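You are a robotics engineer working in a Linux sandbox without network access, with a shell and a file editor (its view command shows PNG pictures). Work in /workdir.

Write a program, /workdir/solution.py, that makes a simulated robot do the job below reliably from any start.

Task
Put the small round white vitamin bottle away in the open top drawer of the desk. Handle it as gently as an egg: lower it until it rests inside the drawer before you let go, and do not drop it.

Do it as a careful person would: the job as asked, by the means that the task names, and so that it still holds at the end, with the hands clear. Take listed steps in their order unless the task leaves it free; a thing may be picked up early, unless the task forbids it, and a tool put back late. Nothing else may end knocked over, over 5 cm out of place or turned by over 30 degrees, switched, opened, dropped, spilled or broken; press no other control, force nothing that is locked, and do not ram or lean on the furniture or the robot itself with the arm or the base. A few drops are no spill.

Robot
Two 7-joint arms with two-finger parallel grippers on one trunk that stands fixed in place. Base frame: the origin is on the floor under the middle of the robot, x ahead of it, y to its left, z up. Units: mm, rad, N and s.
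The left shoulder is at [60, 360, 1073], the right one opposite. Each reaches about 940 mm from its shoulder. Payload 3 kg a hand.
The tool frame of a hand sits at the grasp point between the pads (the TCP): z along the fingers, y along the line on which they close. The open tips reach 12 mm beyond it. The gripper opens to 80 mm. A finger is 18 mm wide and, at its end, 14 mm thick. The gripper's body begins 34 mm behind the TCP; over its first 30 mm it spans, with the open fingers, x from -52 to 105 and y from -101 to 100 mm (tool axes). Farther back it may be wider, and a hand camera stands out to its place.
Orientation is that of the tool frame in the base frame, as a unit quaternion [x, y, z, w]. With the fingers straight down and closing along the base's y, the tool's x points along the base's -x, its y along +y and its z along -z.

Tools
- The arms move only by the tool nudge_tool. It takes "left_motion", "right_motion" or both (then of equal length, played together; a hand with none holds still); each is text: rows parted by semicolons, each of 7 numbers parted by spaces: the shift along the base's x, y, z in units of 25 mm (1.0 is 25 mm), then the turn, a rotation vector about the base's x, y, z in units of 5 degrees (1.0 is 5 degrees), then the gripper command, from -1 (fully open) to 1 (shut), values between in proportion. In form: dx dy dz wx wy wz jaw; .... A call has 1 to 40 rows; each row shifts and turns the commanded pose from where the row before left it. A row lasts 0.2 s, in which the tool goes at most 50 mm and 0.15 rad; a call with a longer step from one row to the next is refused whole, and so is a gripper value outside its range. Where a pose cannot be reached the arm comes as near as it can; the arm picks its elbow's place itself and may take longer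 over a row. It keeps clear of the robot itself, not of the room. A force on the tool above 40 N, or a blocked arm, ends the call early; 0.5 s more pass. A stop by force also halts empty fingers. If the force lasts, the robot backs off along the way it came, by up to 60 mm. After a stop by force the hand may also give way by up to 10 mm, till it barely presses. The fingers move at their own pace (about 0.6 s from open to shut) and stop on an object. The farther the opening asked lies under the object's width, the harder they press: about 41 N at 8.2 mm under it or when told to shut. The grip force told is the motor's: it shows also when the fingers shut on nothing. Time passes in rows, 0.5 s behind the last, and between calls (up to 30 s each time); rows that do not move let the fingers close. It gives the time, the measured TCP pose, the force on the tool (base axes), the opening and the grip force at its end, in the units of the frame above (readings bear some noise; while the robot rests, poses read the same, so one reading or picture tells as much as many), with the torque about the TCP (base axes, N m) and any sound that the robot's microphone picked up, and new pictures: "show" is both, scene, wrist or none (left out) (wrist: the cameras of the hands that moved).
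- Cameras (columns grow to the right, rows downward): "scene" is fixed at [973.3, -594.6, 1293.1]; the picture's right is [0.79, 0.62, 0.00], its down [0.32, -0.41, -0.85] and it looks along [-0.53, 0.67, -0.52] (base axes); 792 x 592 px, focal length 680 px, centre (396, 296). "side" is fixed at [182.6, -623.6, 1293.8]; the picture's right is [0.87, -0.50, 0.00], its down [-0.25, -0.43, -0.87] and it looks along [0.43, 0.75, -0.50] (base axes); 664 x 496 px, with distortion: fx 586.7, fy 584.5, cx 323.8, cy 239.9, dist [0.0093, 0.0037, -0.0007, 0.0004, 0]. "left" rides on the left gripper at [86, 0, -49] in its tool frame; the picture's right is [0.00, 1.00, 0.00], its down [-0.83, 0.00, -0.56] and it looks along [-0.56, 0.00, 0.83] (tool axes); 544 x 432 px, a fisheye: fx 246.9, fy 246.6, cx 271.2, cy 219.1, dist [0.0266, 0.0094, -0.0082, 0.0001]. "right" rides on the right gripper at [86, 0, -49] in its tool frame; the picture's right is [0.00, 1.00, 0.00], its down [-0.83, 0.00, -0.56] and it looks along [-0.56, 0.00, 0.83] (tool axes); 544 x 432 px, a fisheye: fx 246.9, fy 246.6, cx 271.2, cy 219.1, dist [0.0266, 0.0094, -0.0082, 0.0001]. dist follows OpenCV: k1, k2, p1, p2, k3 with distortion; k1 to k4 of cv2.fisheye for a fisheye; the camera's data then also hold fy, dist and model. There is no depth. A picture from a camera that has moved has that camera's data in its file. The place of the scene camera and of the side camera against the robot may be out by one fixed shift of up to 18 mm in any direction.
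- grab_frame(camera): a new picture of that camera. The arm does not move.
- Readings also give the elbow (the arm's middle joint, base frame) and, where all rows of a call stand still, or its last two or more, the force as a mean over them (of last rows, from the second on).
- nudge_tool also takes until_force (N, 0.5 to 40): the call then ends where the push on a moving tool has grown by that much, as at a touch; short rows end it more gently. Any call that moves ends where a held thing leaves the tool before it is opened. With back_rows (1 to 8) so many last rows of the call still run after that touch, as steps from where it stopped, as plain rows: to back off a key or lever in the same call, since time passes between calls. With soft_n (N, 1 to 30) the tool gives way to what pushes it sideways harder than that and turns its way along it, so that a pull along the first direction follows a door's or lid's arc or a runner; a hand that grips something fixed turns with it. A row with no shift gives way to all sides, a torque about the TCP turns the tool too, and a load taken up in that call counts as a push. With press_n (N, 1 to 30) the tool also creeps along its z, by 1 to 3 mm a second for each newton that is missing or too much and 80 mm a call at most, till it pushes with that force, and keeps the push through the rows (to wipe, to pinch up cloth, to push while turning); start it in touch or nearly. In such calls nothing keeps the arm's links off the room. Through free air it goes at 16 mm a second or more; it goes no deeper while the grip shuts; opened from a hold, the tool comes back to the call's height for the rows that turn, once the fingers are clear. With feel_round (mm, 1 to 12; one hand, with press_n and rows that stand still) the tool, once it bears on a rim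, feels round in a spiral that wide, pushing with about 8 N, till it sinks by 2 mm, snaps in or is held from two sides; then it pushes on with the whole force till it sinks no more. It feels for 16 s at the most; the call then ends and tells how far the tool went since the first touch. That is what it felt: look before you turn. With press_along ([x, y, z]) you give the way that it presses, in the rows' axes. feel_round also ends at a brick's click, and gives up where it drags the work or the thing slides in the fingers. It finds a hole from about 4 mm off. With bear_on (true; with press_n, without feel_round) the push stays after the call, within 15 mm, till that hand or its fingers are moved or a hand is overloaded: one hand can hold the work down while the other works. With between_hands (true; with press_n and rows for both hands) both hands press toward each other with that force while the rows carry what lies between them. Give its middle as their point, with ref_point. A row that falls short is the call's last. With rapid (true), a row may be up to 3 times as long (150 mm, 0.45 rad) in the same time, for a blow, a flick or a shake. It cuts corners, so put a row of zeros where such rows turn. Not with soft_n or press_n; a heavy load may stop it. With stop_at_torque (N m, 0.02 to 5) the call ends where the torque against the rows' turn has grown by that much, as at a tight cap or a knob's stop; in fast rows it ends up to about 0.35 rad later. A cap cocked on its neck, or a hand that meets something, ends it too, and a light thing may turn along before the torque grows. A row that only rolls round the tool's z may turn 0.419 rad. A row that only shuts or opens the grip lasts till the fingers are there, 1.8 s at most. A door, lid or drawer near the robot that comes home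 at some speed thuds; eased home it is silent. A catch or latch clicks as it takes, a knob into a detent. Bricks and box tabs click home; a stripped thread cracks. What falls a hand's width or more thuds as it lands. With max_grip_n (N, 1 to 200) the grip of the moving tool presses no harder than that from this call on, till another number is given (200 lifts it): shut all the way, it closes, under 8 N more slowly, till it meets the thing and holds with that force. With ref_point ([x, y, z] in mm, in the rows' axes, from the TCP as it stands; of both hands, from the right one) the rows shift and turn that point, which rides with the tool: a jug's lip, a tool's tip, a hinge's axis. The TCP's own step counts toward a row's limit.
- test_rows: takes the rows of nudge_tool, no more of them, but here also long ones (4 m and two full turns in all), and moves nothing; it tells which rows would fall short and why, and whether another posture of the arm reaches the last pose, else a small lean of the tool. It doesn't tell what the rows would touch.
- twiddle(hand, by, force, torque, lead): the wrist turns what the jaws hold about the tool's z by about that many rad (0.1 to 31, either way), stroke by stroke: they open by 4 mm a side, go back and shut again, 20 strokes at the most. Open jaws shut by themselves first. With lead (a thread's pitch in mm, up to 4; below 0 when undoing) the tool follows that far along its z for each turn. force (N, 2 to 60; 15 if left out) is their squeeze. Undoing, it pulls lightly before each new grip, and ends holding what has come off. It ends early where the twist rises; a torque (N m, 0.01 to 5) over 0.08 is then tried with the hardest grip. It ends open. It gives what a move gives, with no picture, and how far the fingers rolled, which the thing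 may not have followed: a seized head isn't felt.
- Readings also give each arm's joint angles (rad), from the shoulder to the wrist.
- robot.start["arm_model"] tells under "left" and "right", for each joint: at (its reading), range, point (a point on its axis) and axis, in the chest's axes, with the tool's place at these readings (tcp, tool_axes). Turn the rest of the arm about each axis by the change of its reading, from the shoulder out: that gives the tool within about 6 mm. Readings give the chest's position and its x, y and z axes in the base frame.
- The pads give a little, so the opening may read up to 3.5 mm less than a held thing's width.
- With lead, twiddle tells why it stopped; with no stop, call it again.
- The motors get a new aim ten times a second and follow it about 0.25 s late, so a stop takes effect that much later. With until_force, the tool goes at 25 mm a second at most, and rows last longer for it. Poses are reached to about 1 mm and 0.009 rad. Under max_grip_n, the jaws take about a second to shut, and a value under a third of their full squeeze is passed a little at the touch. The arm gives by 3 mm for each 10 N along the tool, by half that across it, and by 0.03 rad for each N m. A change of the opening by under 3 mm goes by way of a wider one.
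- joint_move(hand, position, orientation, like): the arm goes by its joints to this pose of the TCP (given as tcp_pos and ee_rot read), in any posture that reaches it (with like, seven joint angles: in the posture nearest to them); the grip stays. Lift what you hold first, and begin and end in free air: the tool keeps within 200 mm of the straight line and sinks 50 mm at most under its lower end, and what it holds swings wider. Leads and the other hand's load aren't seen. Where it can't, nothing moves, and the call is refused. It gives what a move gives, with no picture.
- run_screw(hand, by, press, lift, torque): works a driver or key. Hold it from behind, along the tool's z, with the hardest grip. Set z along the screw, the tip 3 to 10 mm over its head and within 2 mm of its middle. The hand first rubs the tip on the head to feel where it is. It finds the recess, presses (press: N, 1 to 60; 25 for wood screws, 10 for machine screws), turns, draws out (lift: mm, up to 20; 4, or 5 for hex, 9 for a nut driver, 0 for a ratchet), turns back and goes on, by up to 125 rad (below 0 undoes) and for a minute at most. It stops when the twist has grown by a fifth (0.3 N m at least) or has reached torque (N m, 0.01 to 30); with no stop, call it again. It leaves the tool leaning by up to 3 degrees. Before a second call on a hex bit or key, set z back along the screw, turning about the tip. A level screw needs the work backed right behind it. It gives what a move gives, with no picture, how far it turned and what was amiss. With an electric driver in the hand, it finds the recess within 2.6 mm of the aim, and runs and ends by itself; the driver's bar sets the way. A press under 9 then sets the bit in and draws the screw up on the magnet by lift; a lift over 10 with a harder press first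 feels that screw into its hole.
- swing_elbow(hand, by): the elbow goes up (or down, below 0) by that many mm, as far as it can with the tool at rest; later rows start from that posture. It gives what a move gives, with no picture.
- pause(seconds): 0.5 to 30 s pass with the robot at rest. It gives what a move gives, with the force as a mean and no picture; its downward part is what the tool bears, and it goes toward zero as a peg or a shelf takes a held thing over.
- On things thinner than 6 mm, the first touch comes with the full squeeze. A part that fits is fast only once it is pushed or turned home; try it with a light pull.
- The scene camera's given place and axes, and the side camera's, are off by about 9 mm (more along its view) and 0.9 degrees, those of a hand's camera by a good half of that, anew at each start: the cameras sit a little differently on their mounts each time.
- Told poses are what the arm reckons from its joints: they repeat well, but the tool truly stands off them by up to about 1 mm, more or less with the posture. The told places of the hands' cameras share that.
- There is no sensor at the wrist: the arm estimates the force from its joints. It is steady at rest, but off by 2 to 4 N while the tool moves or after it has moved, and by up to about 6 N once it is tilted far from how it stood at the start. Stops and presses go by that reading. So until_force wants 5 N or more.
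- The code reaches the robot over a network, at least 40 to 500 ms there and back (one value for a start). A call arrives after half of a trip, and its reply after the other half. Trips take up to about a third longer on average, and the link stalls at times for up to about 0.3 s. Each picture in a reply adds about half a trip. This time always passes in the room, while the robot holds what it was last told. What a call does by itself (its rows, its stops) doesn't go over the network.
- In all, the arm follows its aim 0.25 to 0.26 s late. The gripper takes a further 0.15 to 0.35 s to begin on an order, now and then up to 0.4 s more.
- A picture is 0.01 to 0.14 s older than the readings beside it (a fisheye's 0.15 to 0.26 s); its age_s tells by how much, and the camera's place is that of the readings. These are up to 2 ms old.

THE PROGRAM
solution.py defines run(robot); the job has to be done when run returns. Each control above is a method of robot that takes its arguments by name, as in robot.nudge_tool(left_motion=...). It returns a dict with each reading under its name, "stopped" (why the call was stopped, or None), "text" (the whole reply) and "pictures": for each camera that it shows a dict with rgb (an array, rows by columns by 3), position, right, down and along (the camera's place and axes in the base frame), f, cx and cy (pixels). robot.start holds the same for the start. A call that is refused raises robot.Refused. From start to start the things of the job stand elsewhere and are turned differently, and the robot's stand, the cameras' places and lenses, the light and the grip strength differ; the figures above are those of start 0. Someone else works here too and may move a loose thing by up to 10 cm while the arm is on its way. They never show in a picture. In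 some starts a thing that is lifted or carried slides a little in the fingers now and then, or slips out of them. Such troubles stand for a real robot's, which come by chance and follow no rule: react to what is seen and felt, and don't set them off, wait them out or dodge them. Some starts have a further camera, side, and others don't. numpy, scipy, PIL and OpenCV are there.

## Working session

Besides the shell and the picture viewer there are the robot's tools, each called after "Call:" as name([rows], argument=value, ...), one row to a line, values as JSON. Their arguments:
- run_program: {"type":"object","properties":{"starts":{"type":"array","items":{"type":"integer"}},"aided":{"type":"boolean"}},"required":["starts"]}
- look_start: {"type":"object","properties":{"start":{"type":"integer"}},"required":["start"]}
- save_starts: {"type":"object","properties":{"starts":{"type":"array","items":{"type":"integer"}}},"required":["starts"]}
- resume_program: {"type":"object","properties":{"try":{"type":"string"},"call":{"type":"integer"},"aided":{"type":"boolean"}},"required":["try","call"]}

Start 0 reads:
time_s: 0.0
left_tcp_pos: [516.8, 213.0, 1080.0]
left_ee_rot: [0.0, 1.0, 0.0, -0.001]
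left_force: [0.0, 0.0, 0.0]
left_wrist_torque: [0.0, 0.0, 0.0]
left_grip_width: 79.9
left_finger_force: 0.0
left_joint angles: [0.188, -0.209, 0.117, 2.279, 0.028, 1.072, 0.29]
left_elbow: [72.8, 348.0, 1399.0]
right_tcp_pos: [490.9, -222.0, 1085.1]
right_ee_rot: [0.0, 1.0, 0.0, 0.001]
right_force: [0.0, 0.0, 0.0]
right_wrist_torque: [0.0, 0.0, 0.0]
right_grip_width: 79.9
right_finger_force: 0.1
right_joint angles: [0.136, -0.302, 0.162, 2.356, 0.054, 1.082, 0.265]
right_elbow: [42.0, -349.1, 1399.0]
chest position: [-0.0, -0.3, 1073.1]
chest axes: [[1.0, 0.0, 0.0], [0.0, 1.0, 0.0], [0.0, 0.0, 1.0]]
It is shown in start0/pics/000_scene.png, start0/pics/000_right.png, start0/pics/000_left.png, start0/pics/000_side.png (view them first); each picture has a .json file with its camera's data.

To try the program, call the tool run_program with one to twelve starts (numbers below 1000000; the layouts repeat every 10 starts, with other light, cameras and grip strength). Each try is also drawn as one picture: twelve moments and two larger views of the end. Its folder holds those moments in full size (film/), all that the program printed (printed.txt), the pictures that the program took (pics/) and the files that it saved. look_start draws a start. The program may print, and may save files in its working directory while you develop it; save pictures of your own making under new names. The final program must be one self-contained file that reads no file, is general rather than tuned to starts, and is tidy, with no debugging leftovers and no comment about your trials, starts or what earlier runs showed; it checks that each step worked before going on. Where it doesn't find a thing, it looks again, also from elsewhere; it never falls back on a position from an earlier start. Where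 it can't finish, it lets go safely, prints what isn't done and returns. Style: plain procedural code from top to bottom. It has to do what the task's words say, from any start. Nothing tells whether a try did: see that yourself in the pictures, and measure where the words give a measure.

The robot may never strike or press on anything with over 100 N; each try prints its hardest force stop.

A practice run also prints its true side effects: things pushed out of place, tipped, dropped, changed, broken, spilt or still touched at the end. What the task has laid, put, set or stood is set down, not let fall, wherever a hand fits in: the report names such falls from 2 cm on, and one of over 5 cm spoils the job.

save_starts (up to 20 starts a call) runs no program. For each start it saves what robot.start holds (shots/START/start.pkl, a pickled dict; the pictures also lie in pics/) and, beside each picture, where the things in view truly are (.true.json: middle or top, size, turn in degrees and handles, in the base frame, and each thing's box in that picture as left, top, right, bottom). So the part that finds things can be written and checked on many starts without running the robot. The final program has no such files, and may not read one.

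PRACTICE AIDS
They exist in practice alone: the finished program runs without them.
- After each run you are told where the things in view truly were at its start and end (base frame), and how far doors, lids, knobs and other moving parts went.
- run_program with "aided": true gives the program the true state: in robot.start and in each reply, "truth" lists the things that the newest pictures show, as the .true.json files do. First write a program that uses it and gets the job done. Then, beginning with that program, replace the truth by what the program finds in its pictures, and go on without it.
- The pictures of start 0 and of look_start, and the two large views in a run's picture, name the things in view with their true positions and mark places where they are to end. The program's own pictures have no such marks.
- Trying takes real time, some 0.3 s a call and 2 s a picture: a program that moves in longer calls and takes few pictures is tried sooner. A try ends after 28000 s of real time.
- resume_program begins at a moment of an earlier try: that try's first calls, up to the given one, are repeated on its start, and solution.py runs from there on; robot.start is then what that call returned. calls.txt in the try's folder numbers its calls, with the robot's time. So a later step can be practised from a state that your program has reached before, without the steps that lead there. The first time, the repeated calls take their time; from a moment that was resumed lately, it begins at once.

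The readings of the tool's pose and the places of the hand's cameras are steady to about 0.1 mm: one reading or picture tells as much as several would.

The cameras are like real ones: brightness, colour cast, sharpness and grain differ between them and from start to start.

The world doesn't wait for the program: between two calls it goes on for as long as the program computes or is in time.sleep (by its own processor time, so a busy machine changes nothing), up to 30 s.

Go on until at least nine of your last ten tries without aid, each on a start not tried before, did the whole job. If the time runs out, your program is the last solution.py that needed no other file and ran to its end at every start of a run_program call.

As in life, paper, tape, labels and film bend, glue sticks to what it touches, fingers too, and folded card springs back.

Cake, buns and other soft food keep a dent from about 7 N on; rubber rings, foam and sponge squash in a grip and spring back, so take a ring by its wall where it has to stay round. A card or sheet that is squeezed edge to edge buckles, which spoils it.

```bash
cd /workdir; ls -laR . | head -50; for f in start0/pics/*.json; do echo $f; cat $f; echo; done; nproc; python3 -V; pip list 2>/dev/null
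```

```text
.:
total 16
drwxr-xr-x  4 agent agent 4096 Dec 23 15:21 .
drwxr-xr-x 22 root  root  4096 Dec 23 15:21 ..
drwxr-xr-x  2 agent agent 4096 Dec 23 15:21 pics
drwxr-xr-x  3 agent agent 4096 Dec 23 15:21 start0

./pics:
total 8
drwxr-xr-x 2 agent agent 4096 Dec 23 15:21 .
drwxr-xr-x 4 agent agent 4096 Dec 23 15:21 ..

./start0:
total 12
drwxr-xr-x 3 agent agent 4096 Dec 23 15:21 .
drwxr-xr-x 4 agent agent 4096 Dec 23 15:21 ..
drwxr-xr-x 2 agent agent 4096 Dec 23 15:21 pics

./start0/pics:
total 2000
drwxr-xr-x 2 agent agent   4096 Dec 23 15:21 .
drwxr-xr-x 3 agent agent   4096 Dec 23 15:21 ..
-rw-r--r-- 1 agent agent    265 Jan  1  1970 000_left.json
-rw-r--r-- 1 agent agent 325811 Jan  1  1970 000_left.png
-rw-r--r-- 1 agent agent    269 Jan  1  1970 000_right.json
-rw-r--r-- 1 agent agent 397661 Jan  1  1970 000_right.png
-rw-r--r-- 1 agent agent    195 Jan  1  1970 000_scene.json
-rw-r--r-- 1 agent agent 813619 Jan  1  1970 000_scene.png
-rw-r--r-- 1 agent agent    274 Jan  1  1970 000_side.json
-rw-r--r-- 1 agent agent 477350 Jan  1  1970 000_side.png
start0/pics/000_left.json
{"position": [431.7, 213.2, 1130.8], "right": [-0.001, 1.0, 0.0006], "down": [0.827, 0.0004, 0.5621], "along": [0.5621, 0.001, -0.827], "f": 246.9, "cx": 271.2, "cy": 219.1, "fy": 246.6, "dist": [0.0266, 0.0094, -0.0082, 0.0001], "model": "fisheye", "age_s": 0.224}
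start0/pics/000_right.json
{"position": [405.3, -221.9, 1133.1], "right": [-0.002, 1.0, 0.0005], "down": [0.8256, 0.0015, 0.5644], "along": [0.5644, 0.0015, -0.8256], "f": 246.9, "cx": 271.2, "cy": 219.1, "fy": 246.6, "dist": [0.0266, 0.0094, -0.0082, 0.0001], "model": "fisheye", "age_s": 0.214}
start0/pics/000_scene.json
{"position": [973.3, -594.6, 1293.1], "right": [0.7863, 0.6179, 0.0], "down": [0.3214, -0.409, -0.8541], "along": [-0.5277, 0.6715, -0.5201], "f": 680.4, "cx": 396.0, "cy": 296.0, "age_s": 0.066}
start0/pics/000_side.json
{"position": [182.6, -623.6, 1293.8], "right": [0.867, -0.4983, 0.0], "down": [-0.2478, -0.4312, -0.8676], "along": [0.4323, 0.7522, -0.4973], "f": 586.7, "cx": 323.8, "cy": 239.9, "fy": 584.5, "dist": [0.0093, 0.0037, -0.0007, 0.0004, 0], "model": "radial", "age_s": 0.081}
2
Python 3.13.15
```

View /workdir/start0/pics/000_scene.png

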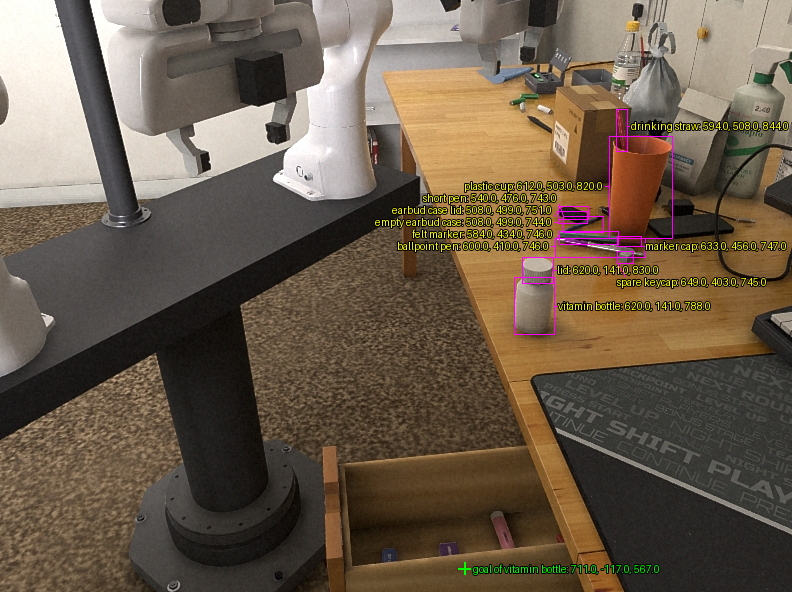

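View /workdir/start0/pics/000_side.png

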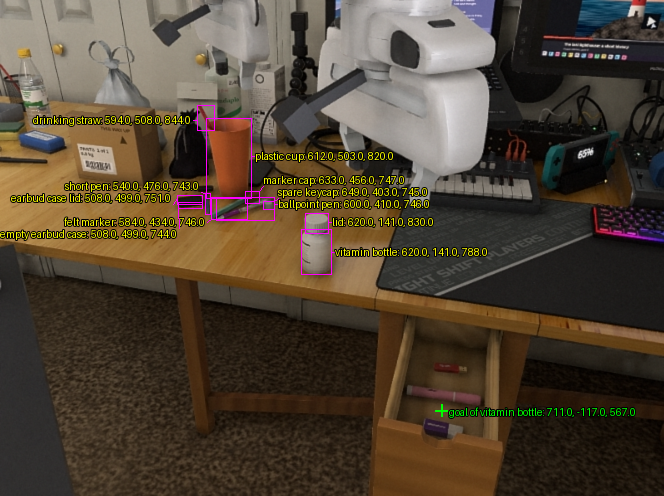

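View /workdir/start0/pics/000_left.png

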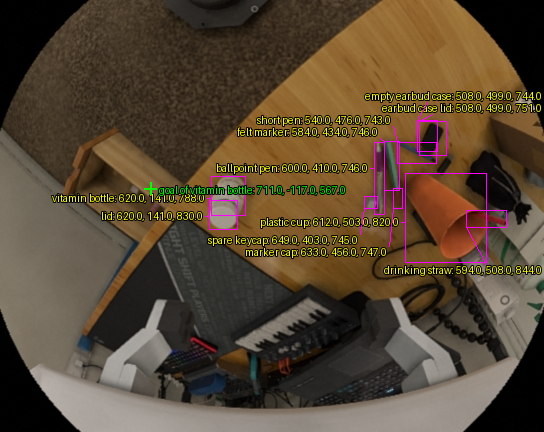

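View /workdir/start0/pics/000_right.png

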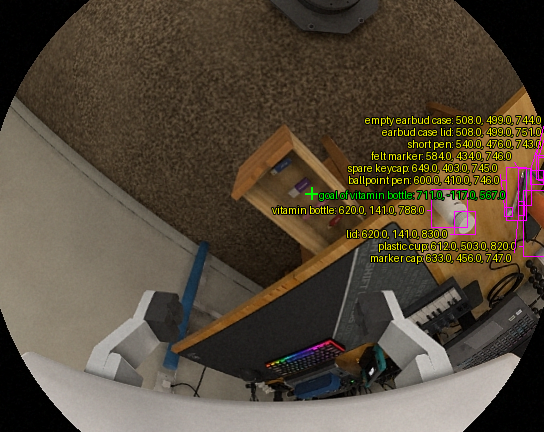

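Call:
save_starts(starts=[0,1,2,3,4,5,6,7,8,9,10,11,12,13,14,15,16,17,18,19])

```text
shots/0: start.pkl, pics/000_scene.true.json, pics/000_right.true.json, pics/000_left.true.json, pics/000_side.true.json
shots/1: start.pkl, pics/000_scene.true.json, pics/000_right.true.json, pics/000_left.true.json, pics/000_side.true.json
shots/2: start.pkl, pics/000_scene.true.json, pics/000_right.true.json, pics/000_left.true.json, pics/000_side.true.json
shots/3: start.pkl, pics/000_scene.true.json, pics/000_right.true.json, pics/000_left.true.json, pics/000_side.true.json
shots/4: start.pkl, pics/000_scene.true.json, pics/000_right.true.json, pics/000_left.true.json, pics/000_side.true.json
shots/5: start.pkl, pics/000_scene.true.json, pics/000_right.true.json, pics/000_left.true.json, pics/000_side.true.json
shots/6: start.pkl, pics/000_scene.true.json, pics/000_right.true.json, pics/000_left.true.json, pics/000_side.true.json
shots/7: start.pkl, pics/000_scene.true.json, pics/000_right.true.json, pics/000_left.true.json, pics/000_side.true.json
shots/8: start.pkl, pics/000_scene.true.json, pics/000_right.true.json, pics/000_left.true.json, pics/000_side.true.json
shots/9: start.pkl, pics/000_scene.true.json, pics/000_right.true.json, pics/000_left.true.json, pics/000_side.true.json
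shots/10: start.pkl, pics/000_scene.true.json, pics/000_right.true.json, pics/000_left.true.json, pics/000_side.true.json
shots/11: start.pkl, pics/000_scene.true.json, pics/000_right.true.json, pics/000_left.true.json, pics/000_side.true.json
shots/12: start.pkl, pics/000_scene.true.json, pics/000_right.true.json, pics/000_left.true.json, pics/000_side.true.json
shots/13: start.pkl, pics/000_scene.true.json, pics/000_right.true.json, pics/000_left.true.json, pics/000_side.true.json
shots/14: start.pkl, pics/000_scene.true.json, pics/000_right.true.json, pics/000_left.true.json, pics/000_side.true.json
shots/15: start.pkl, pics/000_scene.true.json, pics/000_right.true.json, pics/000_left.true.json, pics/000_side.true.json
shots/16: start.pkl, pics/000_scene.true.json, pics/000_right.true.json, pics/000_left.true.json, pics/000_side.true.json
shots/17: start.pkl, pics/000_scene.true.json, pics/000_right.true.json, pics/000_left.true.json, pics/000_side.true.json
shots/18: start.pkl, pics/000_scene.true.json, pics/000_right.true.json, pics/000_left.true.json, pics/000_side.true.json
shots/19: start.pkl, pics/000_scene.true.json, pics/000_right.true.json, pics/000_left.true.json, pics/000_side.true.json
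```

```bash
cd /workdir; ls -R shots/0; cat shots/0/pics/000_scene.true.json; echo; cat shots/0/pics/000_right.true.json; python3 -c "
import pickle
d=pickle.load(open('shots/0/start.pkl','rb'))
for k,v in d.items():
    if k=='pictures':
        for c,p in v.items(): print(c,{a:(b if a!='rgb' else b.shape) for a,b in p.items()})
    else: print(k,v)
"; python3 -c "
import numpy, scipy, cv2, PIL; print(numpy.__version__, scipy.__version__, cv2.__version__, PIL.__version__)
import importlib
for m in ['matplotlib','sklearn','torch','skimage']:
    try: importlib.import_module(m); print(m,'ok')
    except Exception as e: print(m,'no')
"
```

```text
shots/0:
pics
start.pkl

shots/0/pics:
000_left.json
000_left.png
000_left.true.json
000_right.json
000_right.png
000_right.true.json
000_scene.json
000_scene.png
000_scene.true.json
000_side.json
000_side.png
000_side.true.json
{"time_s": 0.0, "things": [{"name": "vitamin bottle", "centre": [620.0, 141.0, 788.0], "size": [50.0, 50.0, 96.0], "yaw": -164.0, "tilt": 0, "foot_top_z": [740.0, 836.0], "box": [514, 277, 554, 334]}, {"name": "top desk drawer", "top": [711.0, -117.0, 567.0], "size": [132.0, 300.0], "yaw": -45.0}, {"name": "lid", "centre": [620.0, 141.0, 830.0], "size": [40.0, 40.0, 18.0], "yaw": -164.0, "tilt": 0, "foot_top_z": [821.0, 839.0], "box": [522, 257, 553, 283]}, {"name": "drinking straw", "centre": [594.0, 508.0, 844.0], "size": [8.0, 8.0, 215.0], "yaw": -47.0, "tilt": 21, "foot_top_z": [742.0, 947.0], "box": [616, 109, 627, 151]}, {"name": "ballpoint pen", "centre": [600.0, 410.0, 746.0], "size": [148.0, 11.0, 13.0], "yaw": 14.0, "tilt": 9, "foot_top_z": [739.0, 754.0], "box": [555, 238, 645, 257]}, {"name": "plastic cup", "centre": [612.0, 503.0, 820.0], "size": [93.0, 91.0, 159.0], "yaw": -45.0, "tilt": 0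, "foot_top_z": [740.0, 899.0], "box": [609, 136, 672, 238]}, {"name": "felt marker", "centre": [584.0, 434.0, 746.0], "size": [11.0, 13.0, 126.0], "yaw": -66.0, "tilt": 90, "foot_top_z": [737.0, 755.0], "box": [559, 231, 618, 244]}, {"name": "spare keycap", "centre": [649.0, 403.0, 745.0], "size": [21.0, 21.0, 11.0], "yaw": -10.0, "tilt": 0, "foot_top_z": [740.0, 751.0], "box": [617, 251, 633, 263]}, {"name": "marker cap", "centre": [633.0, 456.0, 747.0], "size": [13.0, 13.0, 38.0], "yaw": -66.0, "tilt": 90, "foot_top_z": [738.0, 756.0], "box": [617, 236, 641, 246]}, {"name": "short pen", "centre": [540.0, 476.0, 743.0], "size": [98.0, 8.0, 7.0], "yaw": 73.0, "tilt": 0, "foot_top_z": [740.0, 747.0], "box": [563, 216, 603, 232]}, {"name": "earbud case lid", "centre": [508.0, 499.0, 751.0], "handles": [[505.0, 485.0, 751.0]], "moves": "turns", "axis": [-0.97, 0.26, 0.0], "pivot": [512.0, 513.0, 749.0], "now": -0.0, "shut_open": [0.0, 105.0], "box": [558, 206, 588, 219]}, {"name": "empty earbud case", "centre": [508.0, 499.0, 744.0], "size": [50.0, 30.0, 9.0], "yaw": -15.0, "tilt": 0, "foot_top_z": [740.0, 749.0], "box": [558, 211, 587, 223]}]}
{"time_s": 0.0, "things": [{"name": "vitamin bottle", "centre": [620.0, 141.0, 788.0], "size": [50.0, 50.0, 96.0], "yaw": -164.0, "tilt": 0, "foot_top_z": [740.0, 836.0], "box": [431, 189, 467, 227]}, {"name": "top desk drawer", "top": [711.0, -117.0, 567.0], "size": [132.0, 300.0], "yaw": -45.0}, {"name": "lid", "centre": [620.0, 141.0, 830.0], "size": [40.0, 40.0, 18.0], "yaw": -164.0, "tilt": 0, "foot_top_z": [821.0, 839.0], "box": [454, 211, 475, 234]}, {"name": "drinking straw", "centre": [594.0, 508.0, 844.0], "size": [8.0, 8.0, 215.0], "yaw": -47.0, "tilt": 21, "foot_top_z": [742.0, 947.0]}, {"name": "ballpoint pen", "centre":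 [600.0, 410.0, 746.0], "size": [148.0, 11.0, 13.0], "yaw": 14.0, "tilt": 9, "foot_top_z": [739.0, 754.0], "box": [506, 167, 526, 220]}, {"name": "plastic cup", "centre": [612.0, 503.0, 820.0], "size": [93.0, 91.0, 159.0], "yaw": -45.0, "tilt": 0, "foot_top_z": [740.0, 899.0], "box": [523, 190, 560, 256]}, {"name": "felt marker", "centre": [584.0, 434.0, 746.0], "size": [11.0, 13.0, 126.0], "yaw": -66.0, "tilt": 90, "foot_top_z": [737.0, 755.0], "box": [518, 168, 531, 205]}, {"name": "spare keycap", "centre": [649.0, 403.0, 745.0], "size": [21.0, 21.0, 11.0], "yaw": -10.0, "tilt": 0, "foot_top_z": [740.0, 751.0], "box": [504, 207, 512, 216]}, {"name": "marker cap", "centre": [633.0, 456.0, 747.0], "size": [13.0, 13.0, 38.0], "yaw": -66.0, "tilt": 90, "foot_top_z": [738.0, 756.0], "box": [518, 201, 524, 215]}, {"name": "short pen", "centre": [540.0, 476.0, 743.0], "size": [98.0, 8.0, 7.0], "yaw": 73.0, "tilt": 0, "foot_top_z": [740.0, 747.0], "box": [530, 170, 543, 184]}, {"name": "earbud case lid", "centre": [508.0, 499.0, 751.0], "handles": [[505.0, 485.0, 751.0]], "moves": "turns", "axis": [-0.97, 0.26, 0.0], "pivot": [512.0, 513.0, 749.0], "now": -0.0, "shut_open": [0.0, 105.0], "box": [538, 157, 553, 180]}, {"name": "empty earbud case", "centre": [508.0, 499.0, 744.0], "size": [50.0, 30.0, 9.0], "yaw": -15.0, "tilt": 0, "foot_top_z": [740.0, 749.0], "box": [536, 155, 550, 179]}]}stopped None
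text time_s: 0.0
left_tcp_pos: [516.8, 213.0, 1080.0]
left_ee_rot: [0.0, 1.0, 0.0, -0.001]
left_force: [0.0, 0.0, 0.0]
left_wrist_torque: [0.0, 0.0, 0.0]
left_grip_width: 79.9
left_finger_force: 0.0
left_joint angles: [0.188, -0.209, 0.117, 2.279, 0.028, 1.072, 0.29]
left_elbow: [72.8, 348.0, 1399.0]
right_tcp_pos: [490.9, -222.0, 1085.1]
right_ee_rot: [0.0, 1.0, 0.0, 0.001]
right_force: [0.0, 0.0, 0.0]
right_wrist_torque: [0.0, 0.0, 0.0]
right_grip_width: 79.9
right_finger_force: 0.1
right_joint angles: [0.136, -0.302, 0.162, 2.356, 0.054, 1.082, 0.265]
right_elbow: [42.0, -349.1, 1399.0]
chest position: [-0.0, -0.3, 1073.1]
chest axes: [[1.0, 0.0, 0.0], [0.0, 1.0, 0.0], [0.0, 0.0, 1.0]]
time_s 0.0
left_tcp_pos [516.8, 213.0, 1080.0]
left_ee_rot [0.0, 1.0, 0.0, -0.001]
left_force [0.0, 0.0, 0.0]
left_wrist_torque [0.0, 0.0, 0.0]
left_grip_width 79.9
left_finger_force 0.0
left_joint angles [0.188, -0.209, 0.117, 2.279, 0.028, 1.072, 0.29]
left_elbow [72.8, 348.0, 1399.0]
right_tcp_pos [490.9, -222.0, 1085.1]
right_ee_rot [0.0, 1.0, 0.0, 0.001]
right_force [0.0, 0.0, 0.0]
right_wrist_torque [0.0, 0.0, 0.0]
right_grip_width 79.9
right_finger_force 0.1
right_joint angles [0.136, -0.302, 0.162, 2.356, 0.054, 1.082, 0.265]
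right_elbow [42.0, -349.1, 1399.0]
chest position [-0.0, -0.3, 1073.1]
chest axes [[1.0, 0.0, 0.0], [0.0, 1.0, 0.0], [0.0, 0.0, 1.0]]
scene {'position': array([ 973.3, -594.6, 1293.1]), 'right': array([0.7863, 0.6179, 0.    ]), 'down': array([ 0.3214, -0.409 , -0.8541]), 'along': array([-0.5277,  0.6715, -0.5201]), 'f': 680.4, 'cx': 396.0, 'cy': 296.0, 'age_s': 0.066, 'rgb': (592, 792, 3)}
right {'position': array([ 405.3, -221.9, 1133.1]), 'right': array([-2.e-03,  1.e+00,  5.e-04]), 'down': array([0.8256, 0.0015, 0.5644]), 'along': array([ 0.5644,  0.0015, -0.8256]), 'f': 246.9, 'cx': 271.2, 'cy': 219.1, 'fy': 246.6, 'dist': array([ 0.0266,  0.0094, -0.0082,  0.0001]), 'model': 'fisheye', 'age_s': 0.214, 'rgb': (432, 544, 3)}
left {'position': array([ 431.7,  213.2, 1130.8]), 'right': array([-1.e-03,  1.e+00,  6.e-04]), 'down': array([8.270e-01, 4.000e-04, 5.621e-01]), 'along': array([ 0.5621,  0.001 , -0.827 ]), 'f': 246.9, 'cx': 271.2, 'cy': 219.1, 'fy': 246.6, 'dist': array([ 0.0266,  0.0094, -0.0082,  0.0001]), 'model': 'fisheye', 'age_s': 0.224, 'rgb': (432, 544, 3)}
side {'position': array([ 182.6, -623.6, 1293.8]), 'right': array([ 0.867 , -0.4983,  0.    ]), 'down': array([-0.2478, -0.4312, -0.8676]), 'along': array([ 0.4323,  0.7522, -0.4973]), 'f': 586.7, 'cx': 323.8, 'cy': 239.9, 'fy': 584.5, 'dist': array([ 0.0093,  0.0037, -0.0007,  0.0004,  0.    ]), 'model': 'radial', 'age_s': 0.081, 'rgb': (496, 664, 3)}
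arm_model {'left': {'at': [0.18867, -0.20874, 0.11694, 2.2787, 0.02775, 1.07163, 0.28938], 'range': [[-2.86234, 2.86234], [-1.72788, 1.72788], [-2.86234, 2.86234], [0.10472, 3.03687], [-2.86234, 2.86234], [-0.57596, 3.12414], [-3.64774, 2.07694]], 'point': [[60.0, 360.0, 0.0], [60.0, 360.0, 0.0], [-4.3, 372.3, 309.1], [72.6, 347.8, 326.1], [432.7, 238.0, 214.2], [432.7, 238.0, 214.2], [516.9, 212.9, 107.1]], 'axis': [[0.0, 0.0, -1.0], [0.1876, 0.9822, 0.0], [0.2035, -0.0389, -0.9783], [0.2984, 0.9541, 0.0242], [-0.8408, 0.2508, 0.4798], [0.2858, 0.9583, -0.0002], [0.0012, -0.0002, 1.0]], 'slides': [False, False, False, False, False, False, False], 'tcp': [516.8, 212.9, 7.1], 'tool_axes': [[-1.0, 0.0004, 0.0013], [0.0004, 1.0, 0.0002], [-0.0012, 0.0002, -1.0]]}, 'right': {'at': [0.13666, -0.30124, 0.16232, 2.35619, 0.05376, 1.0821, 0.26581], 'range': [[-2.86234, 2.86234], [-1.72788, 1.72788], [-2.86234, 2.86234], [0.10472, 3.03687], [-2.86234, 2.86234], [-0.57596, 3.12414], [-3.64774, 2.07694]], 'point': [[60.0, -360.0, 0.0], [60.0, -360.0, 0.0], [-32.9, -372.8, 301.8], [42.3, -349.0, 325.9], [405.7, -245.2, 218.9], [405.7, -245.2, 218.9], [490.8, -222.0, 112.0]], 'axis': [[0.0, 0.0, 1.0], [-0.1362, 0.9907, 0.0], [-0.2939, -0.0404, 0.955], [-0.2873, 0.9567, -0.0479], [0.8525, 0.2325, -0.4682], [-0.2634, 0.9647, -0.0004], [0.0015, 0.0, -1.0]], 'slides': [False, False, False, False, False, False, False], 'tcp': [490.9, -222.0, 12.0], 'tool_axes': [[-1.0, -0.0006, -0.0015], [-0.0006, 1.0, 0.0], [0.0015, 0.0, -1.0]]}}
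2.3.5 1.16.1 4.12.0 12.3.0
matplotlib no
sklearn no
torch no
skimage no
```

```bash
cd /workdir; cat > summ.py <<'E'
import json,glob,pickle,sys
import numpy as np
for s in map(int,sys.argv[1:]):
    d=pickle.load(open(f'shots/{s}/start.pkl','rb'))
    T={}
    for f in glob.glob(f'shots/{s}/pics/*.true.json'):
        for t in json.load(open(f))['things']: T[t['name']]=t
    b=T.get('vitamin bottle',{}); dr=T.get('top desk drawer',{}); l=T.get('lid',{})
    print(s,list(d['pictures']),'B',b.get('centre'),b.get('size'),b.get('foot_top_z'),'lid',l.get('size'),l.get('foot_top_z'),'D',dr.get('top'),dr.get('size'),dr.get('yaw'),'L',d['left_tcp_pos'],'R',d['right_tcp_pos'],'sc',d['pictures']['scene']['position'], d['chest position'])
    print('    ',[ (n,[int(x) for x in t.get('centre',[])]) for n,t in T.items() if n not in('vitamin bottle','lid','top desk drawer')])
E
python3 summ.py $(seq 0 19)
cat > mont.py <<'E'
import sys,cv2,numpy as np
out=sys.argv[1]; cols=int(sys.argv[2]); sc=float(sys.argv[3]); fs=sys.argv[4:]
ims=[]
for f in fs:
    im=cv2.imread(f)
    if im is None: continue
    im=cv2.resize(im,None,fx=sc,fy=sc,interpolation=cv2.INTER_AREA if sc<1 else cv2.INTER_CUBIC)
    cv2.putText(im,f[-34:],(3,14),0,0.45,(0,255,255),1)
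    ims.append(im)
H=max(i.shape[0] for i in ims);W=max(i.shape[1] for i in ims)
rows=(len(ims)+cols-1)//cols
M=np.zeros((rows*H,cols*W,3),np.uint8)
for k,i in enumerate(ims): M[k//cols*H:k//cols*H+i.shape[0],k%cols*W:k%cols*W+i.shape[1]]=i
cv2.imwrite(out,M)
E
mkdir -p v; python3 mont.py v/scene.png 3 0.7 shots/{1,2,3,4,5,6,7,8,9}/pics/000_scene.png; python3 mont.py v/right.png 3 1 shots/{1,2,3,4,5,6,7,8,9}/pics/000_right.png;python3 mont.py v/left.png 3 1 shots/{1,2,3,4,5,6,7,8,9}/pics/000_left.png
```

```text
0 ['scene', 'right', 'left', 'side'] B [620.0, 141.0, 788.0] [50.0, 50.0, 96.0] [740.0, 836.0] lid [40.0, 40.0, 18.0] [821.0, 839.0] D [711.0, -117.0, 567.0] [132.0, 300.0] -45.0 L [516.8, 213.0, 1080.0] R [490.9, -222.0, 1085.1] sc [ 973.3 -594.6 1293.1] [-0.0, -0.3, 1073.1]
     [('drinking straw', [594, 508, 844]), ('ballpoint pen', [600, 410, 746]), ('plastic cup', [612, 503, 820]), ('felt marker', [584, 434, 746]), ('spare keycap', [649, 403, 745]), ('marker cap', [633, 456, 747]), ('short pen', [540, 476, 743]), ('earbud case lid', [508, 499, 751]), ('empty earbud case', [508, 499, 744])]
1 ['scene', 'right', 'left', 'side'] B [861.0, 85.0, 788.0] [50.0, 50.0, 96.0] [740.0, 836.0] lid [40.0, 40.0, 18.0] [821.0, 839.0] D [570.0, -186.0, 567.0] [132.0, 300.0] -90.0 L [501.1, 174.0, 1017.6] R [450.4, -286.1, 1045.2] sc [ 291.5 -633.9 1344.3] [-0.0, 0.0, 1072.9]
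     []
2 ['scene', 'right', 'left', 'side'] B [660.0, 171.0, 788.0] [50.0, 50.0, 96.0] [740.0, 836.0] lid [40.0, 40.0, 18.0] [821.0, 839.0] D [711.0, -117.0, 567.0] [132.0, 300.0] -45.0 L [638.7, 213.8, 1090.3] R [467.2, -237.1, 1108.6] sc [1166.5 -254.1 1373.4] [-0.0, -0.2, 1073.2]
     [('drinking straw', [594, 508, 844]), ('spare keycap', [649, 403, 745]), ('plastic cup', [612, 503, 820]), ('ballpoint pen', [600, 410, 746]), ('felt marker', [584, 434, 746]), ('marker cap', [633, 456, 747]), ('laptop cable plug', [856, 545, 918]), ('low c synth key', [920, 324, 777]), ('laptop control key', [897, 531, 932]), ('low d synth key', [933, 307, 777]), ('laptop function key', [915, 521, 932]), ('laptop system key', [933, 511, 932]), ('short pen', [540, 476, 743])]
3 ['scene', 'right', 'left', 'side'] B [825.0, 52.0, 788.0] [50.0, 50.0, 96.0] [740.0, 836.0] lid [40.0, 40.0, 18.0] [821.0, 839.0] D [520.0, -236.0, 567.0] [132.0, 300.0] -90.0 L [604.8, 167.2, 1018.0] R [489.7, -394.0, 1114.4] sc [ 905.1  333.7 1470.8] [-0.0, -0.1, 1072.9]
     [('drinking straw', [879, 289, 844]), ('ballpoint pen', [814, 216, 746]), ('felt marker', [820, 244, 746]), ('plastic cup', [888, 273, 820]), ('spare keycap', [844, 176, 745]), ('short pen', [818, 305, 743]), ('earbud case lid', [812, 343, 751]), ('marker cap', [871, 225, 747]), ('empty earbud case', [812, 343, 744]), ('memory stick', [882, 345, 745])]
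4 ['scene', 'right', 'left', 'side'] B [554.0, 317.0, 788.0] [50.0, 50.0, 96.0] [740.0, 836.0] lid [40.0, 40.0, 18.0] [821.0, 839.0] D None None None L [516.9, 274.8, 1063.6] R [654.7, -156.5, 1018.6] sc [1115.7 -478.9 1736.7] [0.2, 0.1, 1072.8]
     [('drinking straw', [594, 578, 844]), ('ballpoint pen', [600, 481, 746]), ('felt marker', [584, 505, 746]), ('plastic cup', [612, 573, 820]), ('spare keycap', [649, 473, 745]), ('marker cap', [633, 527, 747]), ('short pen', [540, 546, 743]), ('earbud case lid', [508, 569, 751]), ('empty earbud case', [508, 569, 744]), ('usb stick', [630, -128, 571])]
5 ['scene', 'right', 'left', 'side'] B [646.0, 95.0, 788.0] [50.0, 50.0, 96.0] [740.0, 836.0] lid [40.0, 40.0, 18.0] [821.0, 839.0] D [711.0, -117.0, 567.0] [132.0, 300.0] -45.0 L [534.9, 148.1, 1017.2] R [595.2, -335.8, 1086.3] sc [ 970.9 -346.5 1504.3] [-0.1, -0.1, 1072.9]
     [('ballpoint pen', [599, 410, 746]), ('spare keycap', [649, 403, 745]), ('felt marker', [584, 435, 746]), ('drinking straw', [594, 508, 844]), ('plastic cup', [611, 503, 820]), ('marker cap', [633, 457, 747]), ('short pen', [539, 476, 743]), ('earbud case lid', [508, 499, 751]), ('empty earbud case', [508, 499, 744])]
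6 ['scene', 'right', 'left', 'side'] B [706.0, 155.0, 788.0] [50.0, 50.0, 96.0] [740.0, 836.0] lid [40.0, 40.0, 18.0] [821.0, 839.0] D [747.0, -82.0, 567.0] [132.0, 300.0] -45.0 L [574.7, 250.3, 1038.3] R [516.4, -256.2, 1074.4] sc [ 848.5 -483.8 1488.5] [-0.0, -0.1, 1073.1]
     [('drinking straw', [630, 543, 844]), ('ballpoint pen', [635, 446, 746]), ('felt marker', [619, 470, 746]), ('spare keycap', [684, 438, 745]), ('plastic cup', [647, 538, 820]), ('marker cap', [669, 492, 747]), ('short pen', [575, 511, 743]), ('earbud case lid', [544, 534, 751]), ('empty earbud case', [544, 534, 744]), ('memory stick', [592, 585, 745])]
7 ['scene', 'right', 'left', 'side'] B [541.0, 275.0, 788.0] [50.0, 50.0, 96.0] [740.0, 836.0] lid [40.0, 40.0, 18.0] [821.0, 839.0] D [676.0, -82.0, 567.0] [132.0, 300.0] -45.0 L [469.1, 262.4, 1051.0] R [552.2, -187.5, 1055.4] sc [ 162.7 -545.8 1309.5] [-0.0, 0.0, 1073.0]
     [('drinking straw', [559, 543, 844]), ('ballpoint pen', [564, 446, 746]), ('felt marker', [548, 470, 746]), ('plastic cup', [576, 538, 820]), ('spare keycap', [614, 438, 745]), ('short pen', [504, 511, 743]), ('marker cap', [598, 492, 747]), ('earbud case lid', [473, 534, 751]), ('empty earbud case', [473, 534, 744]), ('memory stick', [521, 585, 745])]
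8 ['scene', 'right', 'left', 'side'] B [571.0, 342.0, 788.0] [50.0, 50.0, 96.0] [740.0, 836.0] lid [40.0, 40.0, 18.0] [821.0, 839.0] D [782.0, -47.0, 567.0] [132.0, 300.0] -45.0 L [517.6, 345.1, 1060.8] R [537.9, -211.5, 1107.4] sc [ 256.8 -639.6 1280. ] [-0.2, -0.1, 1073.1]
     [('drinking straw', [665, 578, 844]), ('plastic cup', [682, 573, 820]), ('felt marker', [654, 505, 746]), ('ballpoint pen', [670, 481, 746]), ('earbud case lid', [579, 569, 751]), ('short pen', [610, 546, 743]), ('empty earbud case', [579, 569, 744]), ('spare keycap', [720, 473, 745]), ('marker cap', [704, 527, 747]), ('memory stick', [628, 620, 745])]
9 ['scene', 'right', 'left', 'side'] B [848.0, 334.0, 788.0] [50.0, 50.0, 96.0] [740.0, 836.0] lid [40.0, 40.0, 18.0] [821.0, 839.0] D [747.0, -11.0, 567.0] [132.0, 300.0] -45.0 L [552.6, 394.7, 1040.0] R [522.9, -116.6, 1092.1] sc [1102.6 -239.6 1397.6] [0.0, 0.1, 1073.0]
     [('drinking straw', [630, 614, 844]), ('plastic cup', [647, 609, 820]), ('ballpoint pen', [635, 516, 746]), ('felt marker', [619, 541, 746]), ('spare keycap', [684, 509, 745]), ('short pen', [575, 582, 743]), ('earbud case lid', [544, 605, 751]), ('marker cap', [669, 563, 747]), ('empty earbud case', [544, 605, 744]), ('memory stick', [592, 656, 745]), ('laptop cable plug', [891, 652, 918])]
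10 ['scene', 'right', 'left', 'side'] B [620.0, 141.0, 788.0] [50.0, 50.0, 96.0] [740.0, 836.0] lid [40.0, 40.0, 18.0] [821.0, 839.0] D [711.0, -117.0, 567.0] [132.0, 300.0] -45.0 L [490.1, 236.3, 1020.1] R [642.6, -258.9, 1073.4] sc [1123.8 -243.  1418.6] [-0.2, -0.0, 1072.9]
     [('drinking straw', [594, 508, 844]), ('ballpoint pen', [600, 410, 746]), ('felt marker', [584, 434, 746]), ('plastic cup', [612, 503, 820]), ('spare keycap', [649, 403, 745]), ('short pen', [540, 476, 743]), ('earbud case lid', [508, 499, 751]), ('marker cap', [633, 456, 747]), ('empty earbud case', [508, 499, 744]), ('memory stick', [557, 549, 745])]
11 ['scene', 'right', 'left', 'side'] B [861.0, 85.0, 788.0] [50.0, 50.0, 96.0] [740.0, 836.0] lid [40.0, 40.0, 18.0] [821.0, 839.0] D None None None L [591.2, 115.0, 1034.7] R [585.0, -320.5, 1020.9] sc [ 794.8 -814.8 1253.3] [0.1, 0.0, 1073.1]
     [('ballpoint pen', [864, 266, 746]), ('spare keycap', [894, 225, 745]), ('felt marker', [870, 294, 746]), ('desk mat', [870, -500, 741]), ('drinking straw', [929, 338, 844])]
12 ['scene', 'right', 'left', 'side'] B [660.0, 171.0, 788.0] [50.0, 50.0, 96.0] [740.0, 836.0] lid [40.0, 40.0, 18.0] [821.0, 839.0] D None None None L [521.2, 244.4, 1083.4] R [610.0, -235.8, 1036.5] sc [1111.8 -291.4 1402.2] [-0.1, -0.1, 1073.0]
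     [('drinking straw', [594, 508, 844]), ('plastic cup', [612, 503, 820]), ('ballpoint pen', [600, 410, 746]), ('felt marker', [584, 434, 746]), ('spare keycap', [649, 403, 745]), ('short pen', [540, 476, 743]), ('marker cap', [633, 456, 747]), ('earbud case lid', [508, 499, 751]), ('empty earbud case', [508, 499, 744])]
13 ['scene', 'right', 'left', 'side'] B [825.0, 52.0, 788.0] [50.0, 50.0, 96.0] [740.0, 836.0] lid [40.0, 40.0, 18.0] [821.0, 839.0] D [520.0, -236.0, 567.0] [132.0, 300.0] -90.0 L [573.1, 126.3, 1015.1] R [513.3, -393.2, 1114.0] sc [ 898.7  297.9 1496.2] [0.2, 0.0, 1073.1]
     [('ballpoint pen', [814, 216, 746]), ('felt marker', [820, 244, 746]), ('spare keycap', [844, 176, 745]), ('drinking straw', [879, 289, 844]), ('plastic cup', [888, 273, 820]), ('short pen', [818, 305, 743]), ('marker cap', [871, 225, 747]), ('earbud case lid', [812, 343, 751]), ('empty earbud case', [812, 343, 744])]
14 ['scene', 'right', 'left', 'side'] B [554.0, 317.0, 788.0] [50.0, 50.0, 96.0] [740.0, 836.0] lid [40.0, 40.0, 18.0] [821.0, 839.0] D None None None L [466.3, 314.9, 1043.7] R [627.1, -195.6, 1023.2] sc [ 755.  -387.4 1517.5] [0.0, 0.0, 1072.9]
     [('drinking straw', [594, 578, 844]), ('ballpoint pen', [600, 481, 746]), ('felt marker', [584, 505, 746]), ('plastic cup', [612, 573, 820]), ('spare keycap', [649, 473, 745]), ('short pen', [540, 546, 743]), ('earbud case lid', [508, 569, 751]), ('empty earbud case', [508, 569, 744]), ('marker cap', [633, 527, 747]), ('memory stick', [557, 620, 745])]
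15 ['scene', 'right', 'left', 'side'] B [646.0, 95.0, 788.0] [50.0, 50.0, 96.0] [740.0, 836.0] lid [40.0, 40.0, 18.0] [821.0, 839.0] D [711.0, -117.0, 567.0] [132.0, 300.0] -45.0 L [548.5, 226.4, 1110.5] R [508.2, -270.5, 1081.2] sc [ 863.9 -501.4 1474.6] [0.0, -0.1, 1073.0]
     [('drinking straw', [594, 508, 844]), ('plastic cup', [611, 503, 820]), ('ballpoint pen', [599, 410, 746]), ('spare keycap', [649, 403, 745]), ('felt marker', [584, 435, 746]), ('marker cap', [633, 457, 747]), ('short pen', [539, 476, 743])]
16 ['scene', 'right', 'left', 'side'] B [706.0, 155.0, 788.0] [50.0, 50.0, 96.0] [740.0, 836.0] lid [40.0, 40.0, 18.0] [821.0, 839.0] D [747.0, -82.0, 567.0] [132.0, 300.0] -45.0 L [557.1, 276.0, 1052.0] R [508.7, -263.0, 1116.7] sc [ 100.4 -527.2 1294. ] [0.0, -0.3, 1073.1]
     [('drinking straw', [630, 543, 844]), ('ballpoint pen', [635, 445, 746]), ('plastic cup', [647, 538, 820]), ('felt marker', [619, 470, 746]), ('spare keycap', [685, 438, 745]), ('short pen', [575, 511, 743]), ('marker cap', [669, 492, 747]), ('earbud case lid', [544, 534, 751]), ('empty earbud case', [544, 534, 744]), ('memory stick', [592, 585, 745])]
17 ['scene', 'right', 'left', 'side'] B [541.0, 275.0, 788.0] [50.0, 50.0, 96.0] [740.0, 836.0] lid [40.0, 40.0, 18.0] [821.0, 839.0] D None None None L [476.5, 196.8, 1026.2] R [504.8, -221.9, 1012.4] sc [  25.5  531.7 1374.6] [0.0, 0.1, 1073.0]
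     [('ballpoint pen', [564, 445, 746]), ('felt marker', [548, 470, 746]), ('spare keycap', [614, 438, 745]), ('drinking straw', [559, 543, 844]), ('plastic cup', [576, 538, 820]), ('marker cap', [598, 492, 747]), ('short pen', [504, 511, 743]), ('earbud case lid', [473, 534, 751]), ('empty earbud case', [473, 534, 744])]
18 ['scene', 'right', 'left', 'side'] B [571.0, 342.0, 788.0] [50.0, 50.0, 96.0] [740.0, 836.0] lid [40.0, 40.0, 18.0] [821.0, 839.0] D [782.0, -47.0, 567.0] [132.0, 300.0] -45.0 L [538.2, 357.7, 1116.5] R [567.8, -150.2, 1083.6] sc [1026.4 -253.3 1519.3] [0.0, -0.1, 1073.0]
     [('drinking straw', [665, 578, 844]), ('plastic cup', [682, 573, 820]), ('felt marker', [654, 505, 746]), ('ballpoint pen', [670, 481, 746]), ('earbud case lid', [579, 569, 751]), ('short pen', [610, 546, 743]), ('spare keycap', [720, 473, 745]), ('empty earbud case', [579, 569, 744]), ('marker cap', [704, 527, 747])]
19 ['scene', 'right', 'left', 'side'] B [849.0, 334.0, 788.0] [50.0, 50.0, 96.0] [740.0, 836.0] lid [40.0, 40.0, 18.0] [821.0, 839.0] D [747.0, -11.0, 567.0] [132.0, 300.0] -45.0 L [628.1, 298.8, 1072.3] R [512.6, -176.0, 1040.1] sc [1239.7 -137.  1404. ] [0.1, -0.2, 1073.2]
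     [('drinking straw', [630, 614, 844]), ('ballpoint pen', [635, 516, 746]), ('spare keycap', [685, 509, 745]), ('plastic cup', [647, 609, 820]), ('felt marker', [619, 540, 746]), ('marker cap', [669, 562, 747]), ('short pen', [575, 582, 743])]
```

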